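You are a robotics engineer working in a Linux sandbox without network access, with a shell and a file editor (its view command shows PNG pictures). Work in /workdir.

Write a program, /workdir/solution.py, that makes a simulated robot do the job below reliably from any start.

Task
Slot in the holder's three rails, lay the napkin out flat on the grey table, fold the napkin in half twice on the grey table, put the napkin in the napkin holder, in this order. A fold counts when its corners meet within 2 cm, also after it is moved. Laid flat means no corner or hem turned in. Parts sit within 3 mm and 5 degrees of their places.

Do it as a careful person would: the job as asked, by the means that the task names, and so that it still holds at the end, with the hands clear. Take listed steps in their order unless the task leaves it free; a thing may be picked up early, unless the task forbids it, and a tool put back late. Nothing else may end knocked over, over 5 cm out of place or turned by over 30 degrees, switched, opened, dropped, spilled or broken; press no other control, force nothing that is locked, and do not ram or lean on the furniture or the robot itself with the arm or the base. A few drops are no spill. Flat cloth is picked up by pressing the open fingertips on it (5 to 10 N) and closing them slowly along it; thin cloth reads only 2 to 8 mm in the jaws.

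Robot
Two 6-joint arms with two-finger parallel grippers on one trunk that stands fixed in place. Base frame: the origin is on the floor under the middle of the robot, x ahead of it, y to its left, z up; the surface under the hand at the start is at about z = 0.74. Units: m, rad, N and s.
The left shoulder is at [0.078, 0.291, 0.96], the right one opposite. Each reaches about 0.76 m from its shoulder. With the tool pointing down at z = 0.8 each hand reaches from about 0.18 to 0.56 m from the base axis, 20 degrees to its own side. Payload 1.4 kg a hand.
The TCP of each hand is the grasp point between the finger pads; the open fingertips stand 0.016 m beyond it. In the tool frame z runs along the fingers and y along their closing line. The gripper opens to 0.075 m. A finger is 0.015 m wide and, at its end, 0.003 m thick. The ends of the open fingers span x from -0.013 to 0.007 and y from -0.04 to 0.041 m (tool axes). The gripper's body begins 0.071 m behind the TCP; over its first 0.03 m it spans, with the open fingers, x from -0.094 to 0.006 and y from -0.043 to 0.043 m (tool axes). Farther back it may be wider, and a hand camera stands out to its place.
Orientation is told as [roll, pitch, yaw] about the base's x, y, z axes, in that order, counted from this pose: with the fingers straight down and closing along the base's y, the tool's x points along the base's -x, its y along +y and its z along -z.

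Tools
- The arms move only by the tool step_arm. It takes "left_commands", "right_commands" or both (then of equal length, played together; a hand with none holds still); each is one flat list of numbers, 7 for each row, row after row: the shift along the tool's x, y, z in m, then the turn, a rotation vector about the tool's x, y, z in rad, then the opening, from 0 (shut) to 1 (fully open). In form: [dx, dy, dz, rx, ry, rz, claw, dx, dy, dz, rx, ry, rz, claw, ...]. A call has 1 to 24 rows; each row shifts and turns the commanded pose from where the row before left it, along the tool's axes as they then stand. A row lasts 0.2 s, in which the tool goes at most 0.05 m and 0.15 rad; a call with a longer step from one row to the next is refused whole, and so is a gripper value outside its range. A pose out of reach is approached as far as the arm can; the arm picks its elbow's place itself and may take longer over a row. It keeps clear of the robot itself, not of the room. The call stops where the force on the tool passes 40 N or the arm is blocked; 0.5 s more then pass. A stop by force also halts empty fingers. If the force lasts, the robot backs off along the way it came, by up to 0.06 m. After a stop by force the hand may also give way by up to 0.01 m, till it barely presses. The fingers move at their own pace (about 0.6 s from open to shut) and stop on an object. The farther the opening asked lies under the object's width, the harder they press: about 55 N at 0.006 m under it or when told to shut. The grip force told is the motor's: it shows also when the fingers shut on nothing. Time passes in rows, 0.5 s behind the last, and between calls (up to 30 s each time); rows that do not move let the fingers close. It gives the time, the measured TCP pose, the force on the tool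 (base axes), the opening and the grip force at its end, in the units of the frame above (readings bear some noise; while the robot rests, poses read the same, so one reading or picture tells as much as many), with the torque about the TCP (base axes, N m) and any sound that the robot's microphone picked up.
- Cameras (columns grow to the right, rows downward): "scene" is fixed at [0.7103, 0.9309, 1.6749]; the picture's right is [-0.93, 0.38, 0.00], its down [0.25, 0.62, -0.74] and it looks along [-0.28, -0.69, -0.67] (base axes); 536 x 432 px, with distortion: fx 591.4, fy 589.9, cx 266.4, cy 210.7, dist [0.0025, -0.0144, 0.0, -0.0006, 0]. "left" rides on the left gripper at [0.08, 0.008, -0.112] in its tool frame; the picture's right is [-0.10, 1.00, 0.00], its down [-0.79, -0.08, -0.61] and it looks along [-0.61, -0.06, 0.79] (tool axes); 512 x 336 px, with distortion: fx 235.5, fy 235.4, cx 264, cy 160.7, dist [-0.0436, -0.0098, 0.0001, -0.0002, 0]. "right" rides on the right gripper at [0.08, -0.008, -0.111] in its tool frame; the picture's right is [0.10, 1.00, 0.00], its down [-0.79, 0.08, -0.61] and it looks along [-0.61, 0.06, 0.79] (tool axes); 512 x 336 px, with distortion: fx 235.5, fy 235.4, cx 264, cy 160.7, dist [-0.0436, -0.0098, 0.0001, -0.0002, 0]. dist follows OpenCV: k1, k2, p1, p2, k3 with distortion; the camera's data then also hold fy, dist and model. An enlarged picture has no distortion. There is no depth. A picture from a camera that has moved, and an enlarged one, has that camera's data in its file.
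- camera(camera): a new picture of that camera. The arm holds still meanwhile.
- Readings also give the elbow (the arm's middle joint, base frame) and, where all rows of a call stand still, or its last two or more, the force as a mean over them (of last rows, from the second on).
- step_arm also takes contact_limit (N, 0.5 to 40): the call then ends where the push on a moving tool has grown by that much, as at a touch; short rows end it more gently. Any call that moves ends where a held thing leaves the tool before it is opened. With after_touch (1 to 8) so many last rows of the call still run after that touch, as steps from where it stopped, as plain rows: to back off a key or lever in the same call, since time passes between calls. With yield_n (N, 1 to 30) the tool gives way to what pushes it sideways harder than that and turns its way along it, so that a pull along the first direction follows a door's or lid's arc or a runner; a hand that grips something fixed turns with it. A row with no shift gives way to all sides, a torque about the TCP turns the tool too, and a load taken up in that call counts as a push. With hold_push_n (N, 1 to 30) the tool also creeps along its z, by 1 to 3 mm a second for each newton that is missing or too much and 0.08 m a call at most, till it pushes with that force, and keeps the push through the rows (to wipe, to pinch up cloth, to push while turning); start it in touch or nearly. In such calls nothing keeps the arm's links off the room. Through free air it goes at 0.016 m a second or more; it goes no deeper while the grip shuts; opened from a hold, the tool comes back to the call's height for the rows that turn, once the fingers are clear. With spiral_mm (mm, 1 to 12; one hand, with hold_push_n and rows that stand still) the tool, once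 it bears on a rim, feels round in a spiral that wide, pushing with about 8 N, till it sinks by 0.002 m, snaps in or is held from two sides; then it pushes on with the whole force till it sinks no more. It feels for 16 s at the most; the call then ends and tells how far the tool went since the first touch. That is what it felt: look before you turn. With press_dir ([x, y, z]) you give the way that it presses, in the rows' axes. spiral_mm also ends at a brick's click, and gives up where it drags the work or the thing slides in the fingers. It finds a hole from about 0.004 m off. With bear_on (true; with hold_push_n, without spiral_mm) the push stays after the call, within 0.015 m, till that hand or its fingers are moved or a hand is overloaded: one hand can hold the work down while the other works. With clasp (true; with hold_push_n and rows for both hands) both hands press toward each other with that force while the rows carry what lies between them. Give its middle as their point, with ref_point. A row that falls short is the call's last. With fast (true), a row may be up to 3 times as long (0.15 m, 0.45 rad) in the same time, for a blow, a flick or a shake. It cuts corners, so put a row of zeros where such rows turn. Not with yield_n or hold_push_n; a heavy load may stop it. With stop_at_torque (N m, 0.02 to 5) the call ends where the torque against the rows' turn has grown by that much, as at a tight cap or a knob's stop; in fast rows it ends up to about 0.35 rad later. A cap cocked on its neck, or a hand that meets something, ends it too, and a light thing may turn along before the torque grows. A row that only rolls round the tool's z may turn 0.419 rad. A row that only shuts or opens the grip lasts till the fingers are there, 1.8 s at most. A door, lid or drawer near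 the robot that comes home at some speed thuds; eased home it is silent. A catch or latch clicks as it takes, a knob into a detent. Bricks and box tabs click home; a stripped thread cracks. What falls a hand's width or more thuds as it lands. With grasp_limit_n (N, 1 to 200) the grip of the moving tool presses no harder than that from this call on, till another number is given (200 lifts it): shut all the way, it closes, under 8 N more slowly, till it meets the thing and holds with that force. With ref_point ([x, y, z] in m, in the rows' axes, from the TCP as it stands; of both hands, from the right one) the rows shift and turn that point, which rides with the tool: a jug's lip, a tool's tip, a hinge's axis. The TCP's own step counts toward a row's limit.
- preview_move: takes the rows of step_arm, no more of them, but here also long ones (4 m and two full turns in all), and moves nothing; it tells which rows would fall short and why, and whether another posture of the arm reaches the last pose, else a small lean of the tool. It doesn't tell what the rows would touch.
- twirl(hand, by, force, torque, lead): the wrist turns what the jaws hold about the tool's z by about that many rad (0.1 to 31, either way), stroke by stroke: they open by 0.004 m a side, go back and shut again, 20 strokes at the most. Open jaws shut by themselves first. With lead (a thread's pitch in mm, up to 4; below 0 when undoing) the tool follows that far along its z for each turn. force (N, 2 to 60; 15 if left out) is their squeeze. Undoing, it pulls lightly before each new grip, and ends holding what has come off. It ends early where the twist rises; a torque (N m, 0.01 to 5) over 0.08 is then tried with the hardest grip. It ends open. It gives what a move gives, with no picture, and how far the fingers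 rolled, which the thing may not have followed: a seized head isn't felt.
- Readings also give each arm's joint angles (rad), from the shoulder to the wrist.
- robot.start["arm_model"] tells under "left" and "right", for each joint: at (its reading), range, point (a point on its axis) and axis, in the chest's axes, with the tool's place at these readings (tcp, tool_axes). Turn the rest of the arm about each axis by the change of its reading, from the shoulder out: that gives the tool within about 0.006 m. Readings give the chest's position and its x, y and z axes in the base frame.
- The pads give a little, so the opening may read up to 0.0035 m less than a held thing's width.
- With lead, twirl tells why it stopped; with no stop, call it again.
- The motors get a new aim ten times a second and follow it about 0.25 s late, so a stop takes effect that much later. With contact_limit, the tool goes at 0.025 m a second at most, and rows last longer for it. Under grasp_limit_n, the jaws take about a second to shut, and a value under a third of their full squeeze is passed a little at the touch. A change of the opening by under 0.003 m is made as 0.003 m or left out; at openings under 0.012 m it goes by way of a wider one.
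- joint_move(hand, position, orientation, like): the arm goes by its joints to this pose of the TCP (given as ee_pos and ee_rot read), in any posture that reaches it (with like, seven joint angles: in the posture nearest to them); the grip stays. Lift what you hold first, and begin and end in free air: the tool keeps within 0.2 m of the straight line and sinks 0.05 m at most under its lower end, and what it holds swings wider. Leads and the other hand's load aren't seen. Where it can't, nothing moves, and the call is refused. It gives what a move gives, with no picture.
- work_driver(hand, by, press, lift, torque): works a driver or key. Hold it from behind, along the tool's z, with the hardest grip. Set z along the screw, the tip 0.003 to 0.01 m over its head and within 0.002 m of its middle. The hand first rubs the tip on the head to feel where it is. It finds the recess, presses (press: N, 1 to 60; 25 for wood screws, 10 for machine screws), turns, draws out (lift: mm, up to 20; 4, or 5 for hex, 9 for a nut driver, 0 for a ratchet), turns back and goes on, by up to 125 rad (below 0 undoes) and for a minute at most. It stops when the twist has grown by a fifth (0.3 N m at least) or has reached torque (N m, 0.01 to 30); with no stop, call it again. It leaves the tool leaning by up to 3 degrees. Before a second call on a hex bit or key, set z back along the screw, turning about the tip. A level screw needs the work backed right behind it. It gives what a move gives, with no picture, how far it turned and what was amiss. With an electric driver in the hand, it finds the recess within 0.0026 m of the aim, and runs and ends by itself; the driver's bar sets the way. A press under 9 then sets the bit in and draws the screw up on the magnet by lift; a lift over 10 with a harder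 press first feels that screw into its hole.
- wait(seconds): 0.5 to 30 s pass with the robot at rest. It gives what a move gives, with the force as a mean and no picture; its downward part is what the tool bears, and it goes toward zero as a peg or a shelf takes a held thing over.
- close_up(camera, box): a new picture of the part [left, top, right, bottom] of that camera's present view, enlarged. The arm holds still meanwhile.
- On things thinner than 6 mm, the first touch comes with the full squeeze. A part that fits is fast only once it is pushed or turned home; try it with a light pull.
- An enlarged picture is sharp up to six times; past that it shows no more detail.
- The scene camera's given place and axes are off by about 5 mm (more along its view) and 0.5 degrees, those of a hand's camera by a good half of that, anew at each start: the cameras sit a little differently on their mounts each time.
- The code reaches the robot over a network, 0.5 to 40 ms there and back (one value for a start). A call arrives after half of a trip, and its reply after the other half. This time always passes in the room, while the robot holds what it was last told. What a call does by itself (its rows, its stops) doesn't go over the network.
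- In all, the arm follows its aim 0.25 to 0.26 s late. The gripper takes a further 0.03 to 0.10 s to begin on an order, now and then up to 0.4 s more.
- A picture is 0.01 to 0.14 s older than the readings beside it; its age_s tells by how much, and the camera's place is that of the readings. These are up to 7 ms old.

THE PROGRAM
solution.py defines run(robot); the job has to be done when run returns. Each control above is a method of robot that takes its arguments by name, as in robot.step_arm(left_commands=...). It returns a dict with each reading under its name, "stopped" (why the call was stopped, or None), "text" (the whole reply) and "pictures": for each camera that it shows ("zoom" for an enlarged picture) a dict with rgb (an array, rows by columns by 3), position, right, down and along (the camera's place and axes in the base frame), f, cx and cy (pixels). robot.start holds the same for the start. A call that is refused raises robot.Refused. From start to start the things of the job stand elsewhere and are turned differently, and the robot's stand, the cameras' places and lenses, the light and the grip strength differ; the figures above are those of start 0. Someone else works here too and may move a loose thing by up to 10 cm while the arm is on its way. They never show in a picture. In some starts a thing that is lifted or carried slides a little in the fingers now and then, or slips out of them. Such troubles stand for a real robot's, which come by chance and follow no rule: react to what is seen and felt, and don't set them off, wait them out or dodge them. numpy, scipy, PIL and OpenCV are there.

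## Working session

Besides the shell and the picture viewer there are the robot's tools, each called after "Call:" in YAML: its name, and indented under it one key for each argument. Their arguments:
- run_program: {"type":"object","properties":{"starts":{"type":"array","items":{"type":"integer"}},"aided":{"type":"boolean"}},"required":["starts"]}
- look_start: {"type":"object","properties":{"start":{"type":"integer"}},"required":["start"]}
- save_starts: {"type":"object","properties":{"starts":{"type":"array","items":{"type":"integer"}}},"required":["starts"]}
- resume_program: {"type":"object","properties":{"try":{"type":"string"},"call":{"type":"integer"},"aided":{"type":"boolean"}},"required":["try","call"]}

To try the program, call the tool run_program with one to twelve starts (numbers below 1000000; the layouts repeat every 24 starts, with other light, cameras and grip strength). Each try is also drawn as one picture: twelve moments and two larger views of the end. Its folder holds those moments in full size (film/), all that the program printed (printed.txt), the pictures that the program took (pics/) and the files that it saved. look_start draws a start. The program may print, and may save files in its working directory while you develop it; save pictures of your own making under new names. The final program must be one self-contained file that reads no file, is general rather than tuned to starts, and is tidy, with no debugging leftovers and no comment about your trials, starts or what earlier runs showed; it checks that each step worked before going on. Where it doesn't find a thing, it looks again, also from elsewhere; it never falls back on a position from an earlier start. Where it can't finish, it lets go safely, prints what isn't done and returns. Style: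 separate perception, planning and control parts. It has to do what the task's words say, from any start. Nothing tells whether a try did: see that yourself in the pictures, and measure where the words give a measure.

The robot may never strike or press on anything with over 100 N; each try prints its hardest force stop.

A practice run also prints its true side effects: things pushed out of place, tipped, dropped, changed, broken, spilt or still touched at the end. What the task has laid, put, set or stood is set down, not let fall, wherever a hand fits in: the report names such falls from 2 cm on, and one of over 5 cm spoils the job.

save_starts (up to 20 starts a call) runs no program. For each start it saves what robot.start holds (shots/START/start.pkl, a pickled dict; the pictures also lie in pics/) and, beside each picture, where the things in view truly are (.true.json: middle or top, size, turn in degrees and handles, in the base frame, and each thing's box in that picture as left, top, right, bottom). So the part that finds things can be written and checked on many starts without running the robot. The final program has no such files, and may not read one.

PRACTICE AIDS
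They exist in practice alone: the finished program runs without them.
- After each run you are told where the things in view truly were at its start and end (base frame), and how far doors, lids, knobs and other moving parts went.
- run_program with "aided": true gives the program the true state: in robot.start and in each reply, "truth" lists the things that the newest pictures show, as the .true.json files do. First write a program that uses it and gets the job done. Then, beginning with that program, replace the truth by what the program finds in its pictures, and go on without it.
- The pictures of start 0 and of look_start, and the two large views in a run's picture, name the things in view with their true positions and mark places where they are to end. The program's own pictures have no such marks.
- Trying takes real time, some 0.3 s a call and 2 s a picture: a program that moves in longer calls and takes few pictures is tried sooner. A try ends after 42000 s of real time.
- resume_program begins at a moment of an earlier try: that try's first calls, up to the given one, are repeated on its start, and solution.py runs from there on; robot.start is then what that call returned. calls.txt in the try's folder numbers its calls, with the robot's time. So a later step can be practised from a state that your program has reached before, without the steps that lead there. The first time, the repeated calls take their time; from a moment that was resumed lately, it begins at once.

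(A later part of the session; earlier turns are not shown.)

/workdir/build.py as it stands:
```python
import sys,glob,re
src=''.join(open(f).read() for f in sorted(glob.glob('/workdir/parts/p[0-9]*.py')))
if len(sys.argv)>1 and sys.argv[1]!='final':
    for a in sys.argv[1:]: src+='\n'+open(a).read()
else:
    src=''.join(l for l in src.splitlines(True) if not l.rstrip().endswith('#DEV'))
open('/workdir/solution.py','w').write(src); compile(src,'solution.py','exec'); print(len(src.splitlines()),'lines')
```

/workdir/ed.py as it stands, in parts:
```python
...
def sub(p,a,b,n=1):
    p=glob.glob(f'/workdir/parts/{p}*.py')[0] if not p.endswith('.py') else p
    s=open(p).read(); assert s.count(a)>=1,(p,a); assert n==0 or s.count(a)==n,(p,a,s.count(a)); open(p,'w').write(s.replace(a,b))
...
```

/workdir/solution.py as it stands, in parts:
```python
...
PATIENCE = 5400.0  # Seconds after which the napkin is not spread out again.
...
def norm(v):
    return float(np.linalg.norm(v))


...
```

View /workdir/runs/131_start2013/film.png

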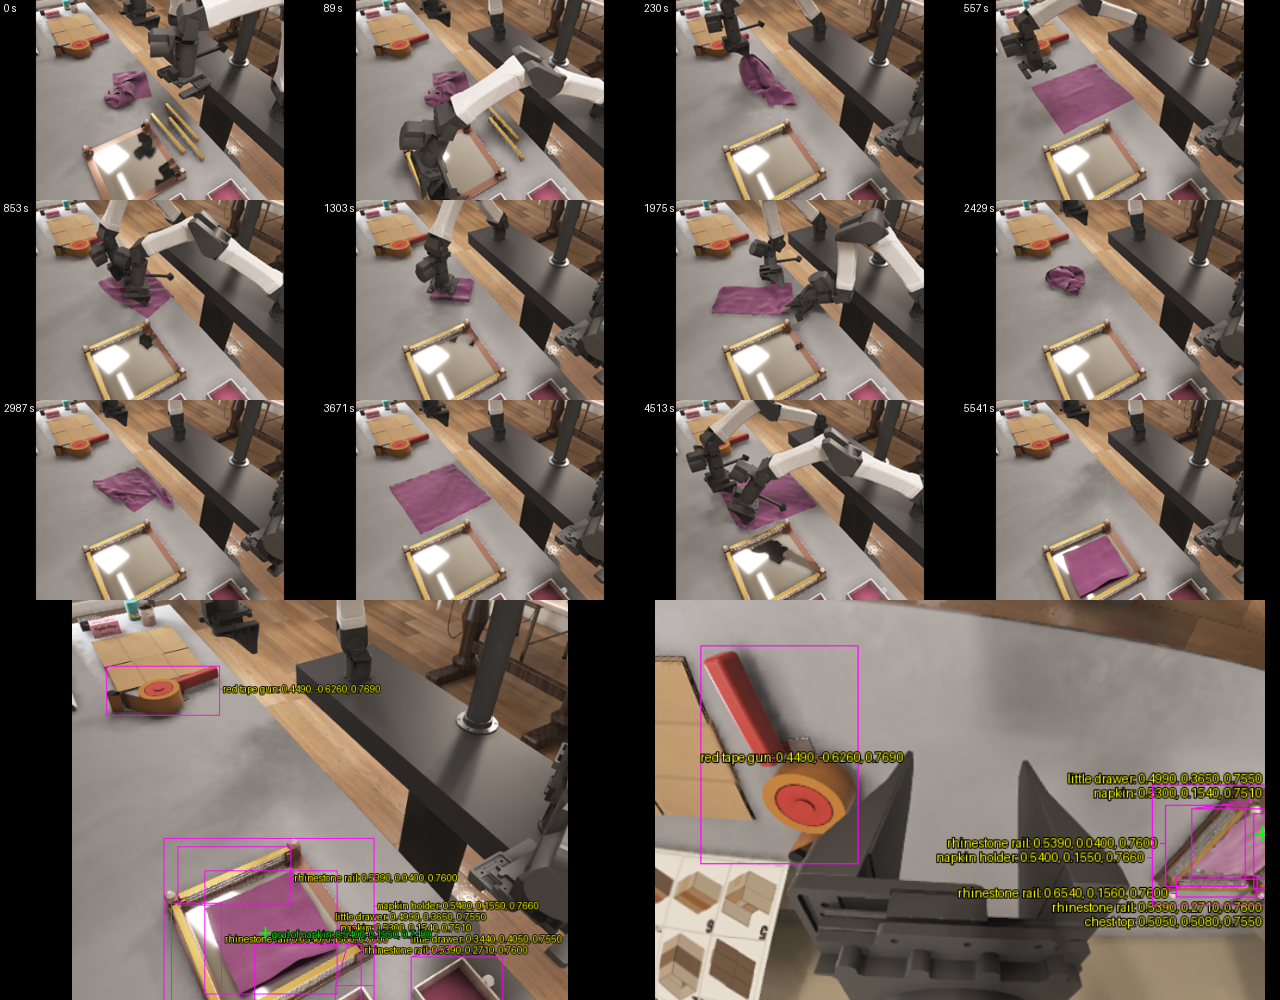

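View /workdir/runs/131_start2014/film.png

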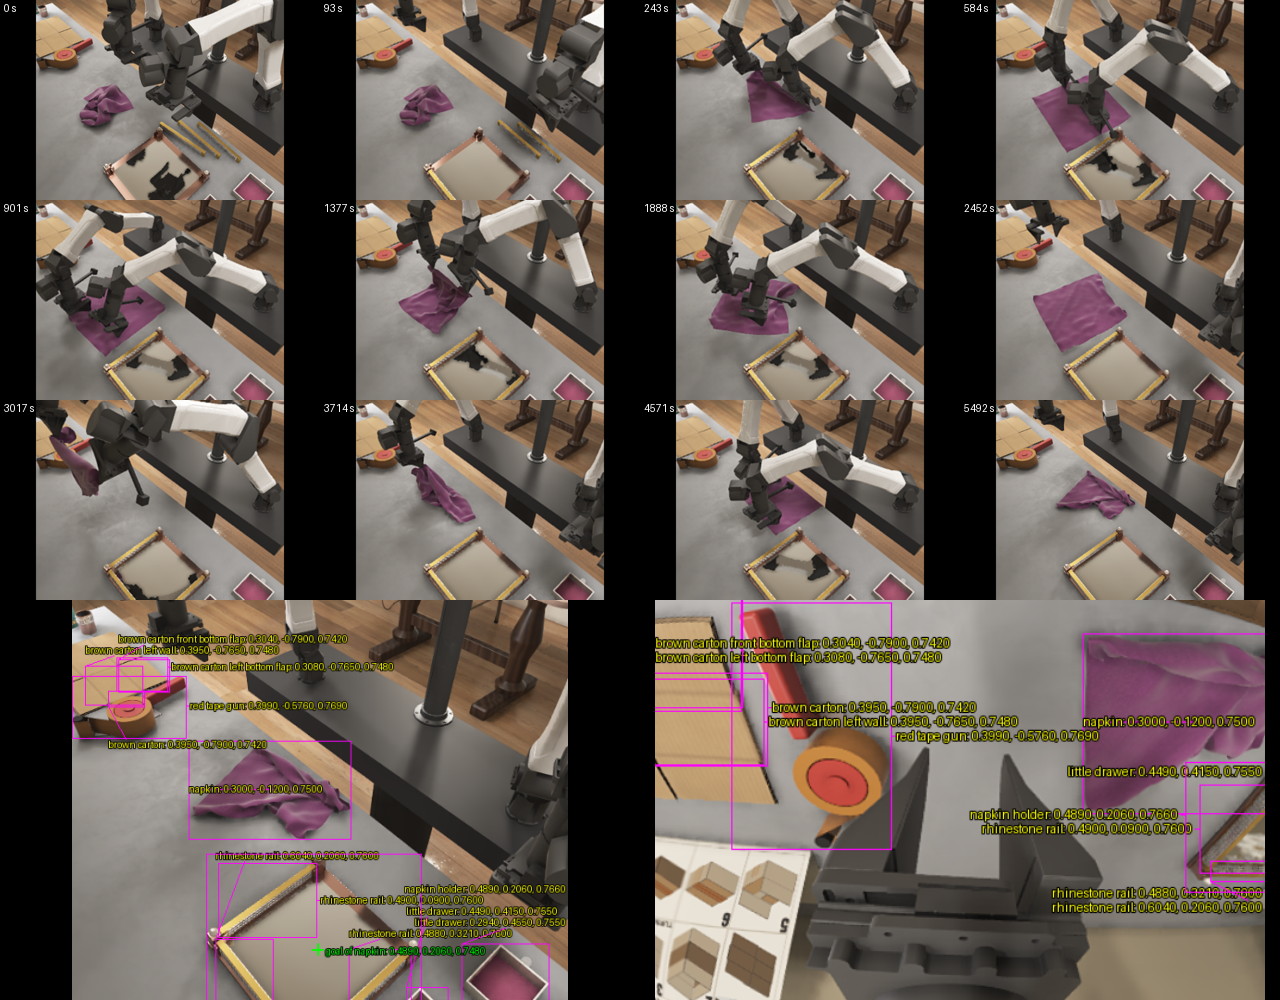

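```bash
cd /workdir && grep -n "out_of_time" solution.py && sed -n 1905,1930p solution.py && grep -n "\btime\b" solution.py | cut -c1-160 && cat ed.py && sed -n 1,14p parts/p00_head.py && grep -n "monotonic" parts/* ; cut -d' ' -f4- runs/131_*/calls.txt | sed 's/[0-9.]\+/N/g' | sort | uniq -c | sort -rn | head
```

```text
1924:    def out_of_time(self):
2283:            if bench.out_of_time():
3115:            if troubles > 4 or bench.out_of_time():
    def __init__(self, robot):
        self.rig = Rig(robot)
        self.arms = list(self.rig.arms.values())
        self.calibration = None
        self.slotted = []

    @property
    def holder(self):
        return self.calibration.holder

    @property
    def keep_out(self):
        """The part of the table's plan beyond the holder, where other pink things stand."""
        return TABLE_CHART.points(TABLE_Z)[..., 1] > self.holder.p[1] + BASE_HALF

    @property
    def time(self):
        return self.rig.reply["time_s"]

    def out_of_time(self):
        return self.time > PATIENCE

    def travel(self, goals, opening=None, settle=0.0):
        """Takes the arms to these poses, rising clear of the table first. An arm that gets stuck draws off and tries again."""
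        for _ in range(3):
            rise = {arm: Way(arm.goal.shifted((self.TRAVEL_Z - arm.tip[2]) * UP)) for arm in goals
1921:    def time(self):
1925:        return self.time > PATIENCE
2284:                raise Halt("the time for it has run out")
3102:    """Lays the napkin flat, folds it twice and puts it in the holder. Starts over, while there is time, where a step goes wrong."""
3117:        print(f"Starting over with the napkin at {bench.time:.0f} s, as {fault}.")
import glob
def sub(p,a,b,n=1):
    p=glob.glob(f'/workdir/parts/{p}*.py')[0] if not p.endswith('.py') else p
    s=open(p).read(); assert s.count(a)>=1,(p,a); assert n==0 or s.count(a)==n,(p,a,s.count(a)); open(p,'w').write(s.replace(a,b))
def cut(p,a,b,new=''):
    """replace from marker a up to (not including) marker b (None = end of file)"""
    p=glob.glob(f'/workdir/parts/{p}*.py')[0] if not p.endswith('.py') else p
    s=open(p).read(); i=s.index(a); j=len(s) if b is None else s.index(b,i+1); open(p,'w').write(s[:i]+new+s[j:])
"""Builds the napkin holder, spreads the napkin, folds it twice and puts it in the holder."""

import copy
import itertools

import cv2
import numpy as np
from scipy import ndimage, signal
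from scipy.spatial.transform import Rotation

HANDS = ("left", "right")
PATIENCE = 5400.0  # Seconds after which the napkin is not spread out again.
TABLE_Z, TABLE_BEFORE = 0.74, 0.29
NEAREST_X = 0.21
  15037 step_arm
   2859 camera
    670 close_up
    649 joint_move
```

```bash
cd /workdir && cmp solution.py final_131.py && echo "solution unchanged" && diff -rq parts parts_131; ls runs | tail -2; sed -n 2272,2312p solution.py
```

```text
solution unchanged
131_start2014
131_start2015
    ONE_LAYER, SKEW = 0.00235, 0.0075

    def __init__(self, bench):
        self.bench, self.rig, self.hands = bench, bench.rig, ClothHands(bench)
        self.shun, self.slides, self.combs, self.turns, self.pulls = [], 0, 0, 0, 0

    def lay_flat(self, corners=(), anew=False):
        """Gives the napkin as a sheet, once it lies flat. Of a folded one, corners lists where it is open. Anew, it is taken up in any case."""
        bench, best, stale = self.bench, 0.0, 0
        self.shun, self.combs, self.turns, self.slides, self.pulls = [(corner, -5.0) for corner in corners], 2, 0, 0, 0
        for number in itertools.count():
            if bench.out_of_time():
                raise Halt("the time for it has run out")
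            sheet = None if anew and number == 0 else bench.see_sheet(Pose(self.middle), SPREAD)
            if sheet is not None and (self.square(sheet) or self.true_up(sheet)):
                continue
            if sheet is not None and sheet.is_neat(SPREAD):
                return Sheet(sheet.frame, SPREAD)
            napkin, self.pulls = bench.find_napkin(self.middle), 0
            share = napkin.area / NAPKIN_SIDE ** 2
            if self.take_out(napkin, number) or self.comb(napkin) or share > 0.85 and self.turn(sheet):
                continue
            if share < 0.6 or stale > (1 if best < 0.88 else 6):
                self.unfurl(napkin)
                best, stale = 0.0, 0
            elif self.take_hem(napkin):
                best, stale = (share, 0) if share > best + 0.04 else (best, stale + 1)
            if self.hands.holding():
                self.tow(max(self.hands.holding(), key=lambda arm: arm.width))

    def take_out(self, napkin, number):
        """Tows a napkin that lies in the holder out onto the table. Tells whether it lay there."""
        bench, arm, holder = self.bench, self.rig.left, self.bench.holder
        if np.abs(holder.inverse() @ napkin.centre)[:2].max() > BASE_HALF - 0.02:
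            return False
        spot = np.clip(holder.inverse() @ napkin.spots(direction(-2.36 + 1.2 * np.sin(2 * number)))[0], -0.065, 0.065)
        raised = pinch_pose(arm, holder @ at_height(spot, POST_TOP), heading(outward(arm, holder.p)), 0.8, holder)[0]
        if raised is None:
            return False
        pose = raised.shifted((BASE_TOP - POST_TOP) * UP)
        bench.rest([self.rig.right])
```

```bash
cd /workdir && python - <<'E'
from ed import sub
sub('p00',"import itertools\n","import itertools\nfrom time import monotonic\n")
sub('p00',"PATIENCE = 5400.0  # Seconds after which the napkin is not spread out again.\n",
 "# Seconds, by the robot's clock and by the computer's, after which the napkin is not spread out again.\nPATIENCE, WALL_PATIENCE = 14000.0, 36000.0\n")
sub('p70',"        self.slotted = []\n","        self.slotted = []\n        self.begun = monotonic()\n")
sub('p70',"return self.time > PATIENCE","return self.time > PATIENCE or monotonic() - self.begun > WALL_PATIENCE")
E
python build.py final && cp solution.py final_132.py && diff final_131.py final_132.py; python lint.py
sed -i 's/WALL_PATIENCE = 14000.0, 36000.0/WALL_PATIENCE = 14000.0, 3600.0/' solution.py && diff final_132.py solution.py; python -c "import solution; print(solution.WALL_PATIENCE)"
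```

```text
3146 lines
4a5
> from time import monotonic
12c13,14
< PATIENCE = 5400.0  # Seconds after which the napkin is not spread out again.
---
> # Seconds, by the robot's clock and by the computer's, after which the napkin is not spread out again.
> PATIENCE, WALL_PATIENCE = 14000.0, 36000.0
1909a1912
>         self.begun = monotonic()
1925c1928
<         return self.time > PATIENCE
---
>         return self.time > PATIENCE or monotonic() - self.begun > WALL_PATIENCE
unused local move track
longest [149, 150, 150, 151, 152, 152, 157, 160] lines 3146
['        logs = np.log(cv2.GaussianBlur(self.rgb.astype(np.float32), (0, 0), 0.6 if level > 80 else 0.9) + np.float32(0.05 * level))', '        trials = colours[::max(1, len(colours) // 150)]', '        near = np.abs(trials[:, None, :2] - colours[None, :, :2]).max(axis=2) < 0.02', '    shade = np.log(view.rgb.sum(axis=2, dtype=np.float32) + 10)', '    shade = view.sample(np.log(view.rgb.sum(axis=2, dtype=np.float32) + 30), pixels)', '    return 2.25 * np.log(np.clip(corner.flaw, 0.8, 4.5)) + sum(cost for place, cost in shun if norm(corner.point - place) < 0.06)']
["# Seconds, by the robot's clock and by the computer's, after which the napkin is not spread out again.", '# The holder, measured from the middle of its underside.', '# Geometry', '# Perception: pictures and colours', '# Perception: the holder', '# Perception: where the hands truly are', '# Perception: the rails', '# Perception: the napkin', '# Planning: what the arms can reach', '# Planning: where to take the napkin', '# Planning: the folds', '# Planning: taking rails and slotting them in', '# Control: the arms', '# The job: looking round', '# The job: handling cloth', '# The job: laying the napkin out flat', '# The job: the rails', '# The job: folding the napkin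 and putting it in the holder', '# The job: from start to end']
14c14
< PATIENCE, WALL_PATIENCE = 14000.0, 36000.0
---
> PATIENCE, WALL_PATIENCE = 14000.0, 3600.0
3600.0
```

Call:
run_program:
  starts: [2016]
  aided: false

```text
start 2016: the program ran to its end; ended at 1262 s after 757 calls; force stops 0; side effects: none; picture: runs/132_start2016/film.png
truly, at the start (base frame, m): rhinestone rail middle [0.286, 0.281, 0.752], turned -99.0 degrees; rhinestone rail middle [0.338, 0.253, 0.752], turned 87.0 degrees; rhinestone rail middle [0.372, 0.257, 0.752], turned -89.0 degrees; napkin middle [0.458, -0.135, 0.755], its own corners [[0.472, -0.083, 0.741], [0.554, -0.101, 0.756], [0.523, -0.224, 0.741], [0.333, -0.131, 0.741]], 37% lying open; grey table top [0.595, -0.02, 0.74], turned -90.0 degrees; napkin holder top [0.54, 0.255, 0.748], turned -90.0 degrees; napkin holder middle [0.54, 0.255, 0.766], turned -90.0 degrees; little drawer middle [0.344, 0.505, 0.755], turned -90.0 degrees; little drawer middle [0.499, 0.465, 0.755], turned -90.0 degrees; little drawer middle [0.344, 0.63, 0.755], turned -90.0 degrees
truly, at the end (base frame, m): rhinestone rail middle [0.539, 0.142, 0.76], turned -179.0 degrees; rhinestone rail middle [0.536, 0.371, 0.76], turned -179.0 degrees; rhinestone rail middle [0.654, 0.257, 0.76], turned -89.0 degrees; napkin middle [0.524, 0.244, 0.751], its own corners [[0.441, 0.171, 0.749], [0.449, 0.16, 0.749], [0.442, 0.165, 0.756], [0.45, 0.172, 0.755]], 27% lying open; grey table top [0.595, -0.02, 0.74], turned -90.0 degrees; napkin holder top [0.539, 0.256, 0.748], turned -89.0 degrees; little drawer middle [0.344, 0.505, 0.755], turned -90.0 degrees; red tape gun middle [0.449, -0.526, 0.769],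 turned 10.0 degrees; little drawer middle [0.344, 0.63, 0.755], turned -90.0 degrees; little drawer middle [0.499, 0.465, 0.755], turned -90.0 degrees; chest top middle [0.505, 0.608, 0.755], turned -90.0 degrees; napkin holder middle [0.539, 0.256, 0.766], turned -89.0 degrees; brown carton left bottom flap middle [0.358, -0.715, 0.748], turned to 0.0 degrees (shut 90.0, open 0.0); brown carton front bottom flap middle [0.354, -0.74, 0.742], turned to 0.0 degrees (shut 90.0, open 0.0); brown carton left wall middle [0.445, -0.715, 0.748], turned to 2.0 degrees (shut 90.0, open 0.0); brown carton middle [0.445, -0.74, 0.742], turned -90.0 degrees
truly, parts that move: brown carton left bottom flap turns from 90 (shut) to 0 (open) degrees: 0 at the start, 0 to 0 on the way, 0 at the end; brown carton front bottom flap turns from 90 (shut) to 0 (open) degrees: 0 at the start, 0 to 0 on the way, 0 at the end; brown carton left wall turns from 90 (shut) to 0 (open) degrees: 2 at the start, 2 to 2 on the way, 2 at the end; brown carton left top flap turns from 90 (shut) to 0 (open) degrees: 0 at the start, 0 to 0 on the way, 0 at the end; brown carton front top flap turns from 90 (shut) to 0 (open) degrees: 0 at the start, 0 to 0 on the way, 0 at the end
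Done: the rails are slotted in and the folded napkin lies in the holder.
```

```bash
cd /workdir && cp final_132.py solution.py && diff runs/132_start2016/solution.py solution.py; python -c "
import solution, numpy as np, itertools
print(solution.PATIENCE, solution.WALL_PATIENCE)
c=np.array([[0.441, 0.171, 0.749], [0.449, 0.16, 0.749], [0.442, 0.165, 0.756], [0.45, 0.172, 0.755]])
print('corner spread mm',max(np.linalg.norm(a-b) for a,b in itertools.combinations(c,2))*1000)
h=np.array([0.539,0.256]); a=np.radians(1); R=np.array([[np.cos(a),-np.sin(a)],[np.sin(a),np.cos(a)]])
for p,q in (([0.539,0.142],[0,-.115]),([0.536,0.371],[0,.115]),([0.654,0.257],[.115,0])): print('rail off mm',np.linalg.norm(p-h-R@q)*1000)
"; grep -nE "truth|open\(|pickle|#DEV|imwrite|np\.save|np\.load" solution.py; cat runs/132_start2016/printed.txt; grep -n "slip\|left the\|leaves" solution.py | cut -c1-200
```

```text
14c14
< PATIENCE, WALL_PATIENCE = 14000.0, 3600.0
---
> PATIENCE, WALL_PATIENCE = 14000.0, 36000.0
14000.0 36000.0
corner spread mm 13.601470508735456
rail off mm 2.2345990690550512
rail off mm 0.9931277217589412
rail off mm 1.0071790470797701
Done: the rails are slotted in and the folded napkin lies in the holder.
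1414:    """The pose in which a hand that holds a corner at the table leaves most room for the other one."""
2162:        slips = {arm: at_height(standing[arm].p - pose.p, 0.0) for arm, pose in poses.items()}
2163:        if any(abs(slips[arm] @ pose.R[:, 1]) > within for arm, pose in poses.items()):
2165:            rig.move({arm: Way(pose.shifted(0.015 * UP - slips[arm])) for arm, pose in poses.items()}, speed=0.025, settle=0.002)
2166:            standing = self.touch_down({arm: pose.shifted(-slips[arm]) for arm, pose in poses.items()})
2225:            slips = {arm: arm.tip - pose @ FINGERTIP for arm, pose in firsts.items()}
2226:            self.rig.move(*[{arm: Way(pose.shifted(slips[arm]), push=-6.0 * UP) for arm, pose in zip(paths, poses)}
2460:        A bunch, of which little trails on the table, might slip over the edge: that is set down well before it."""
2772:    """Folds the napkin in half twice, and puts it in the holder. Each step gives the sheet that it leaves, or None."""
3131:    """Does the job, prints how far it got, and leaves the hands clear."""
```

View /workdir/runs/132_start2016/film.png

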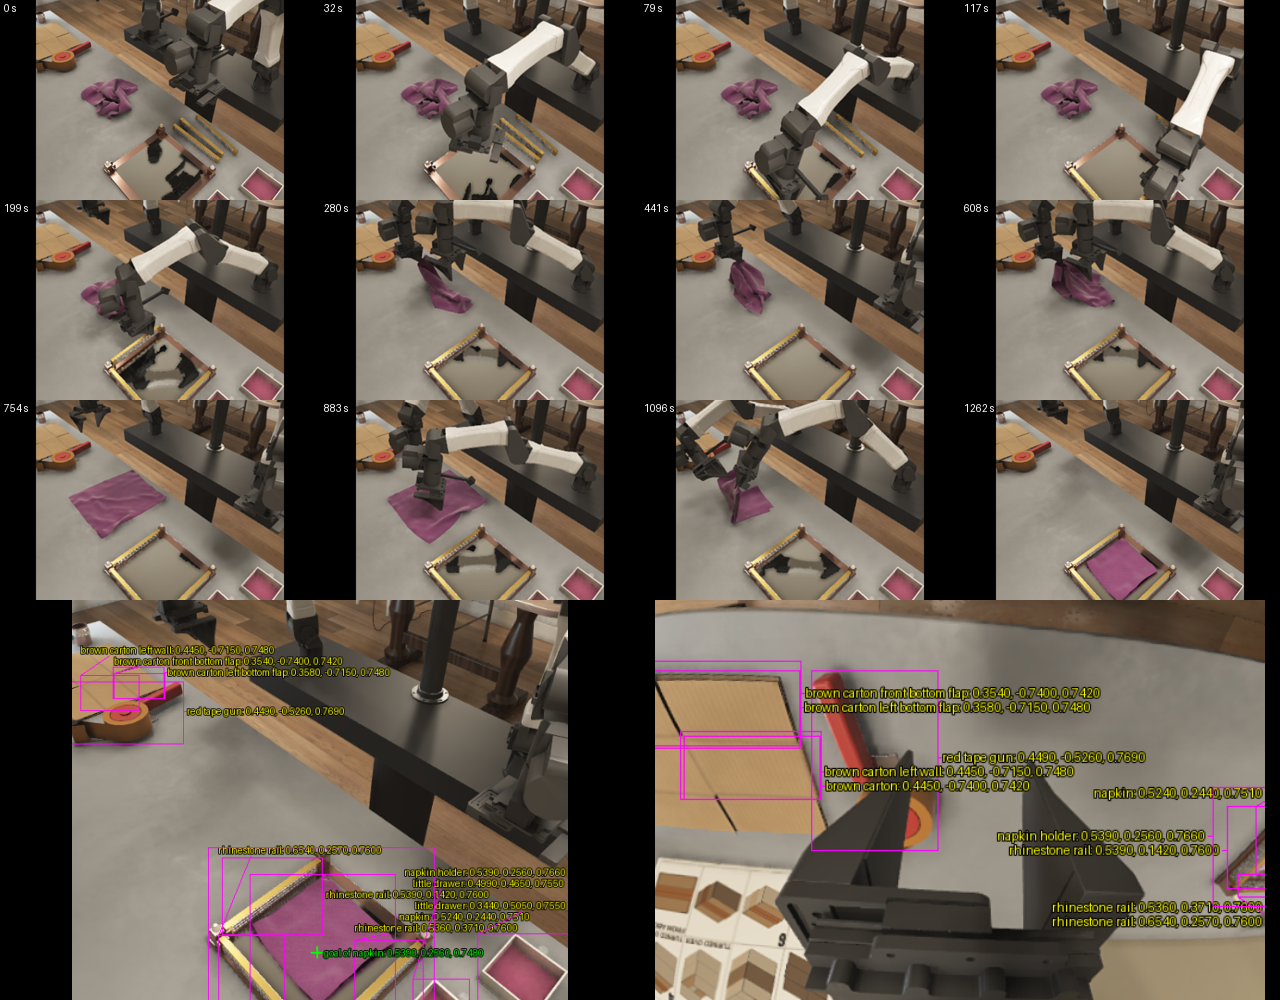

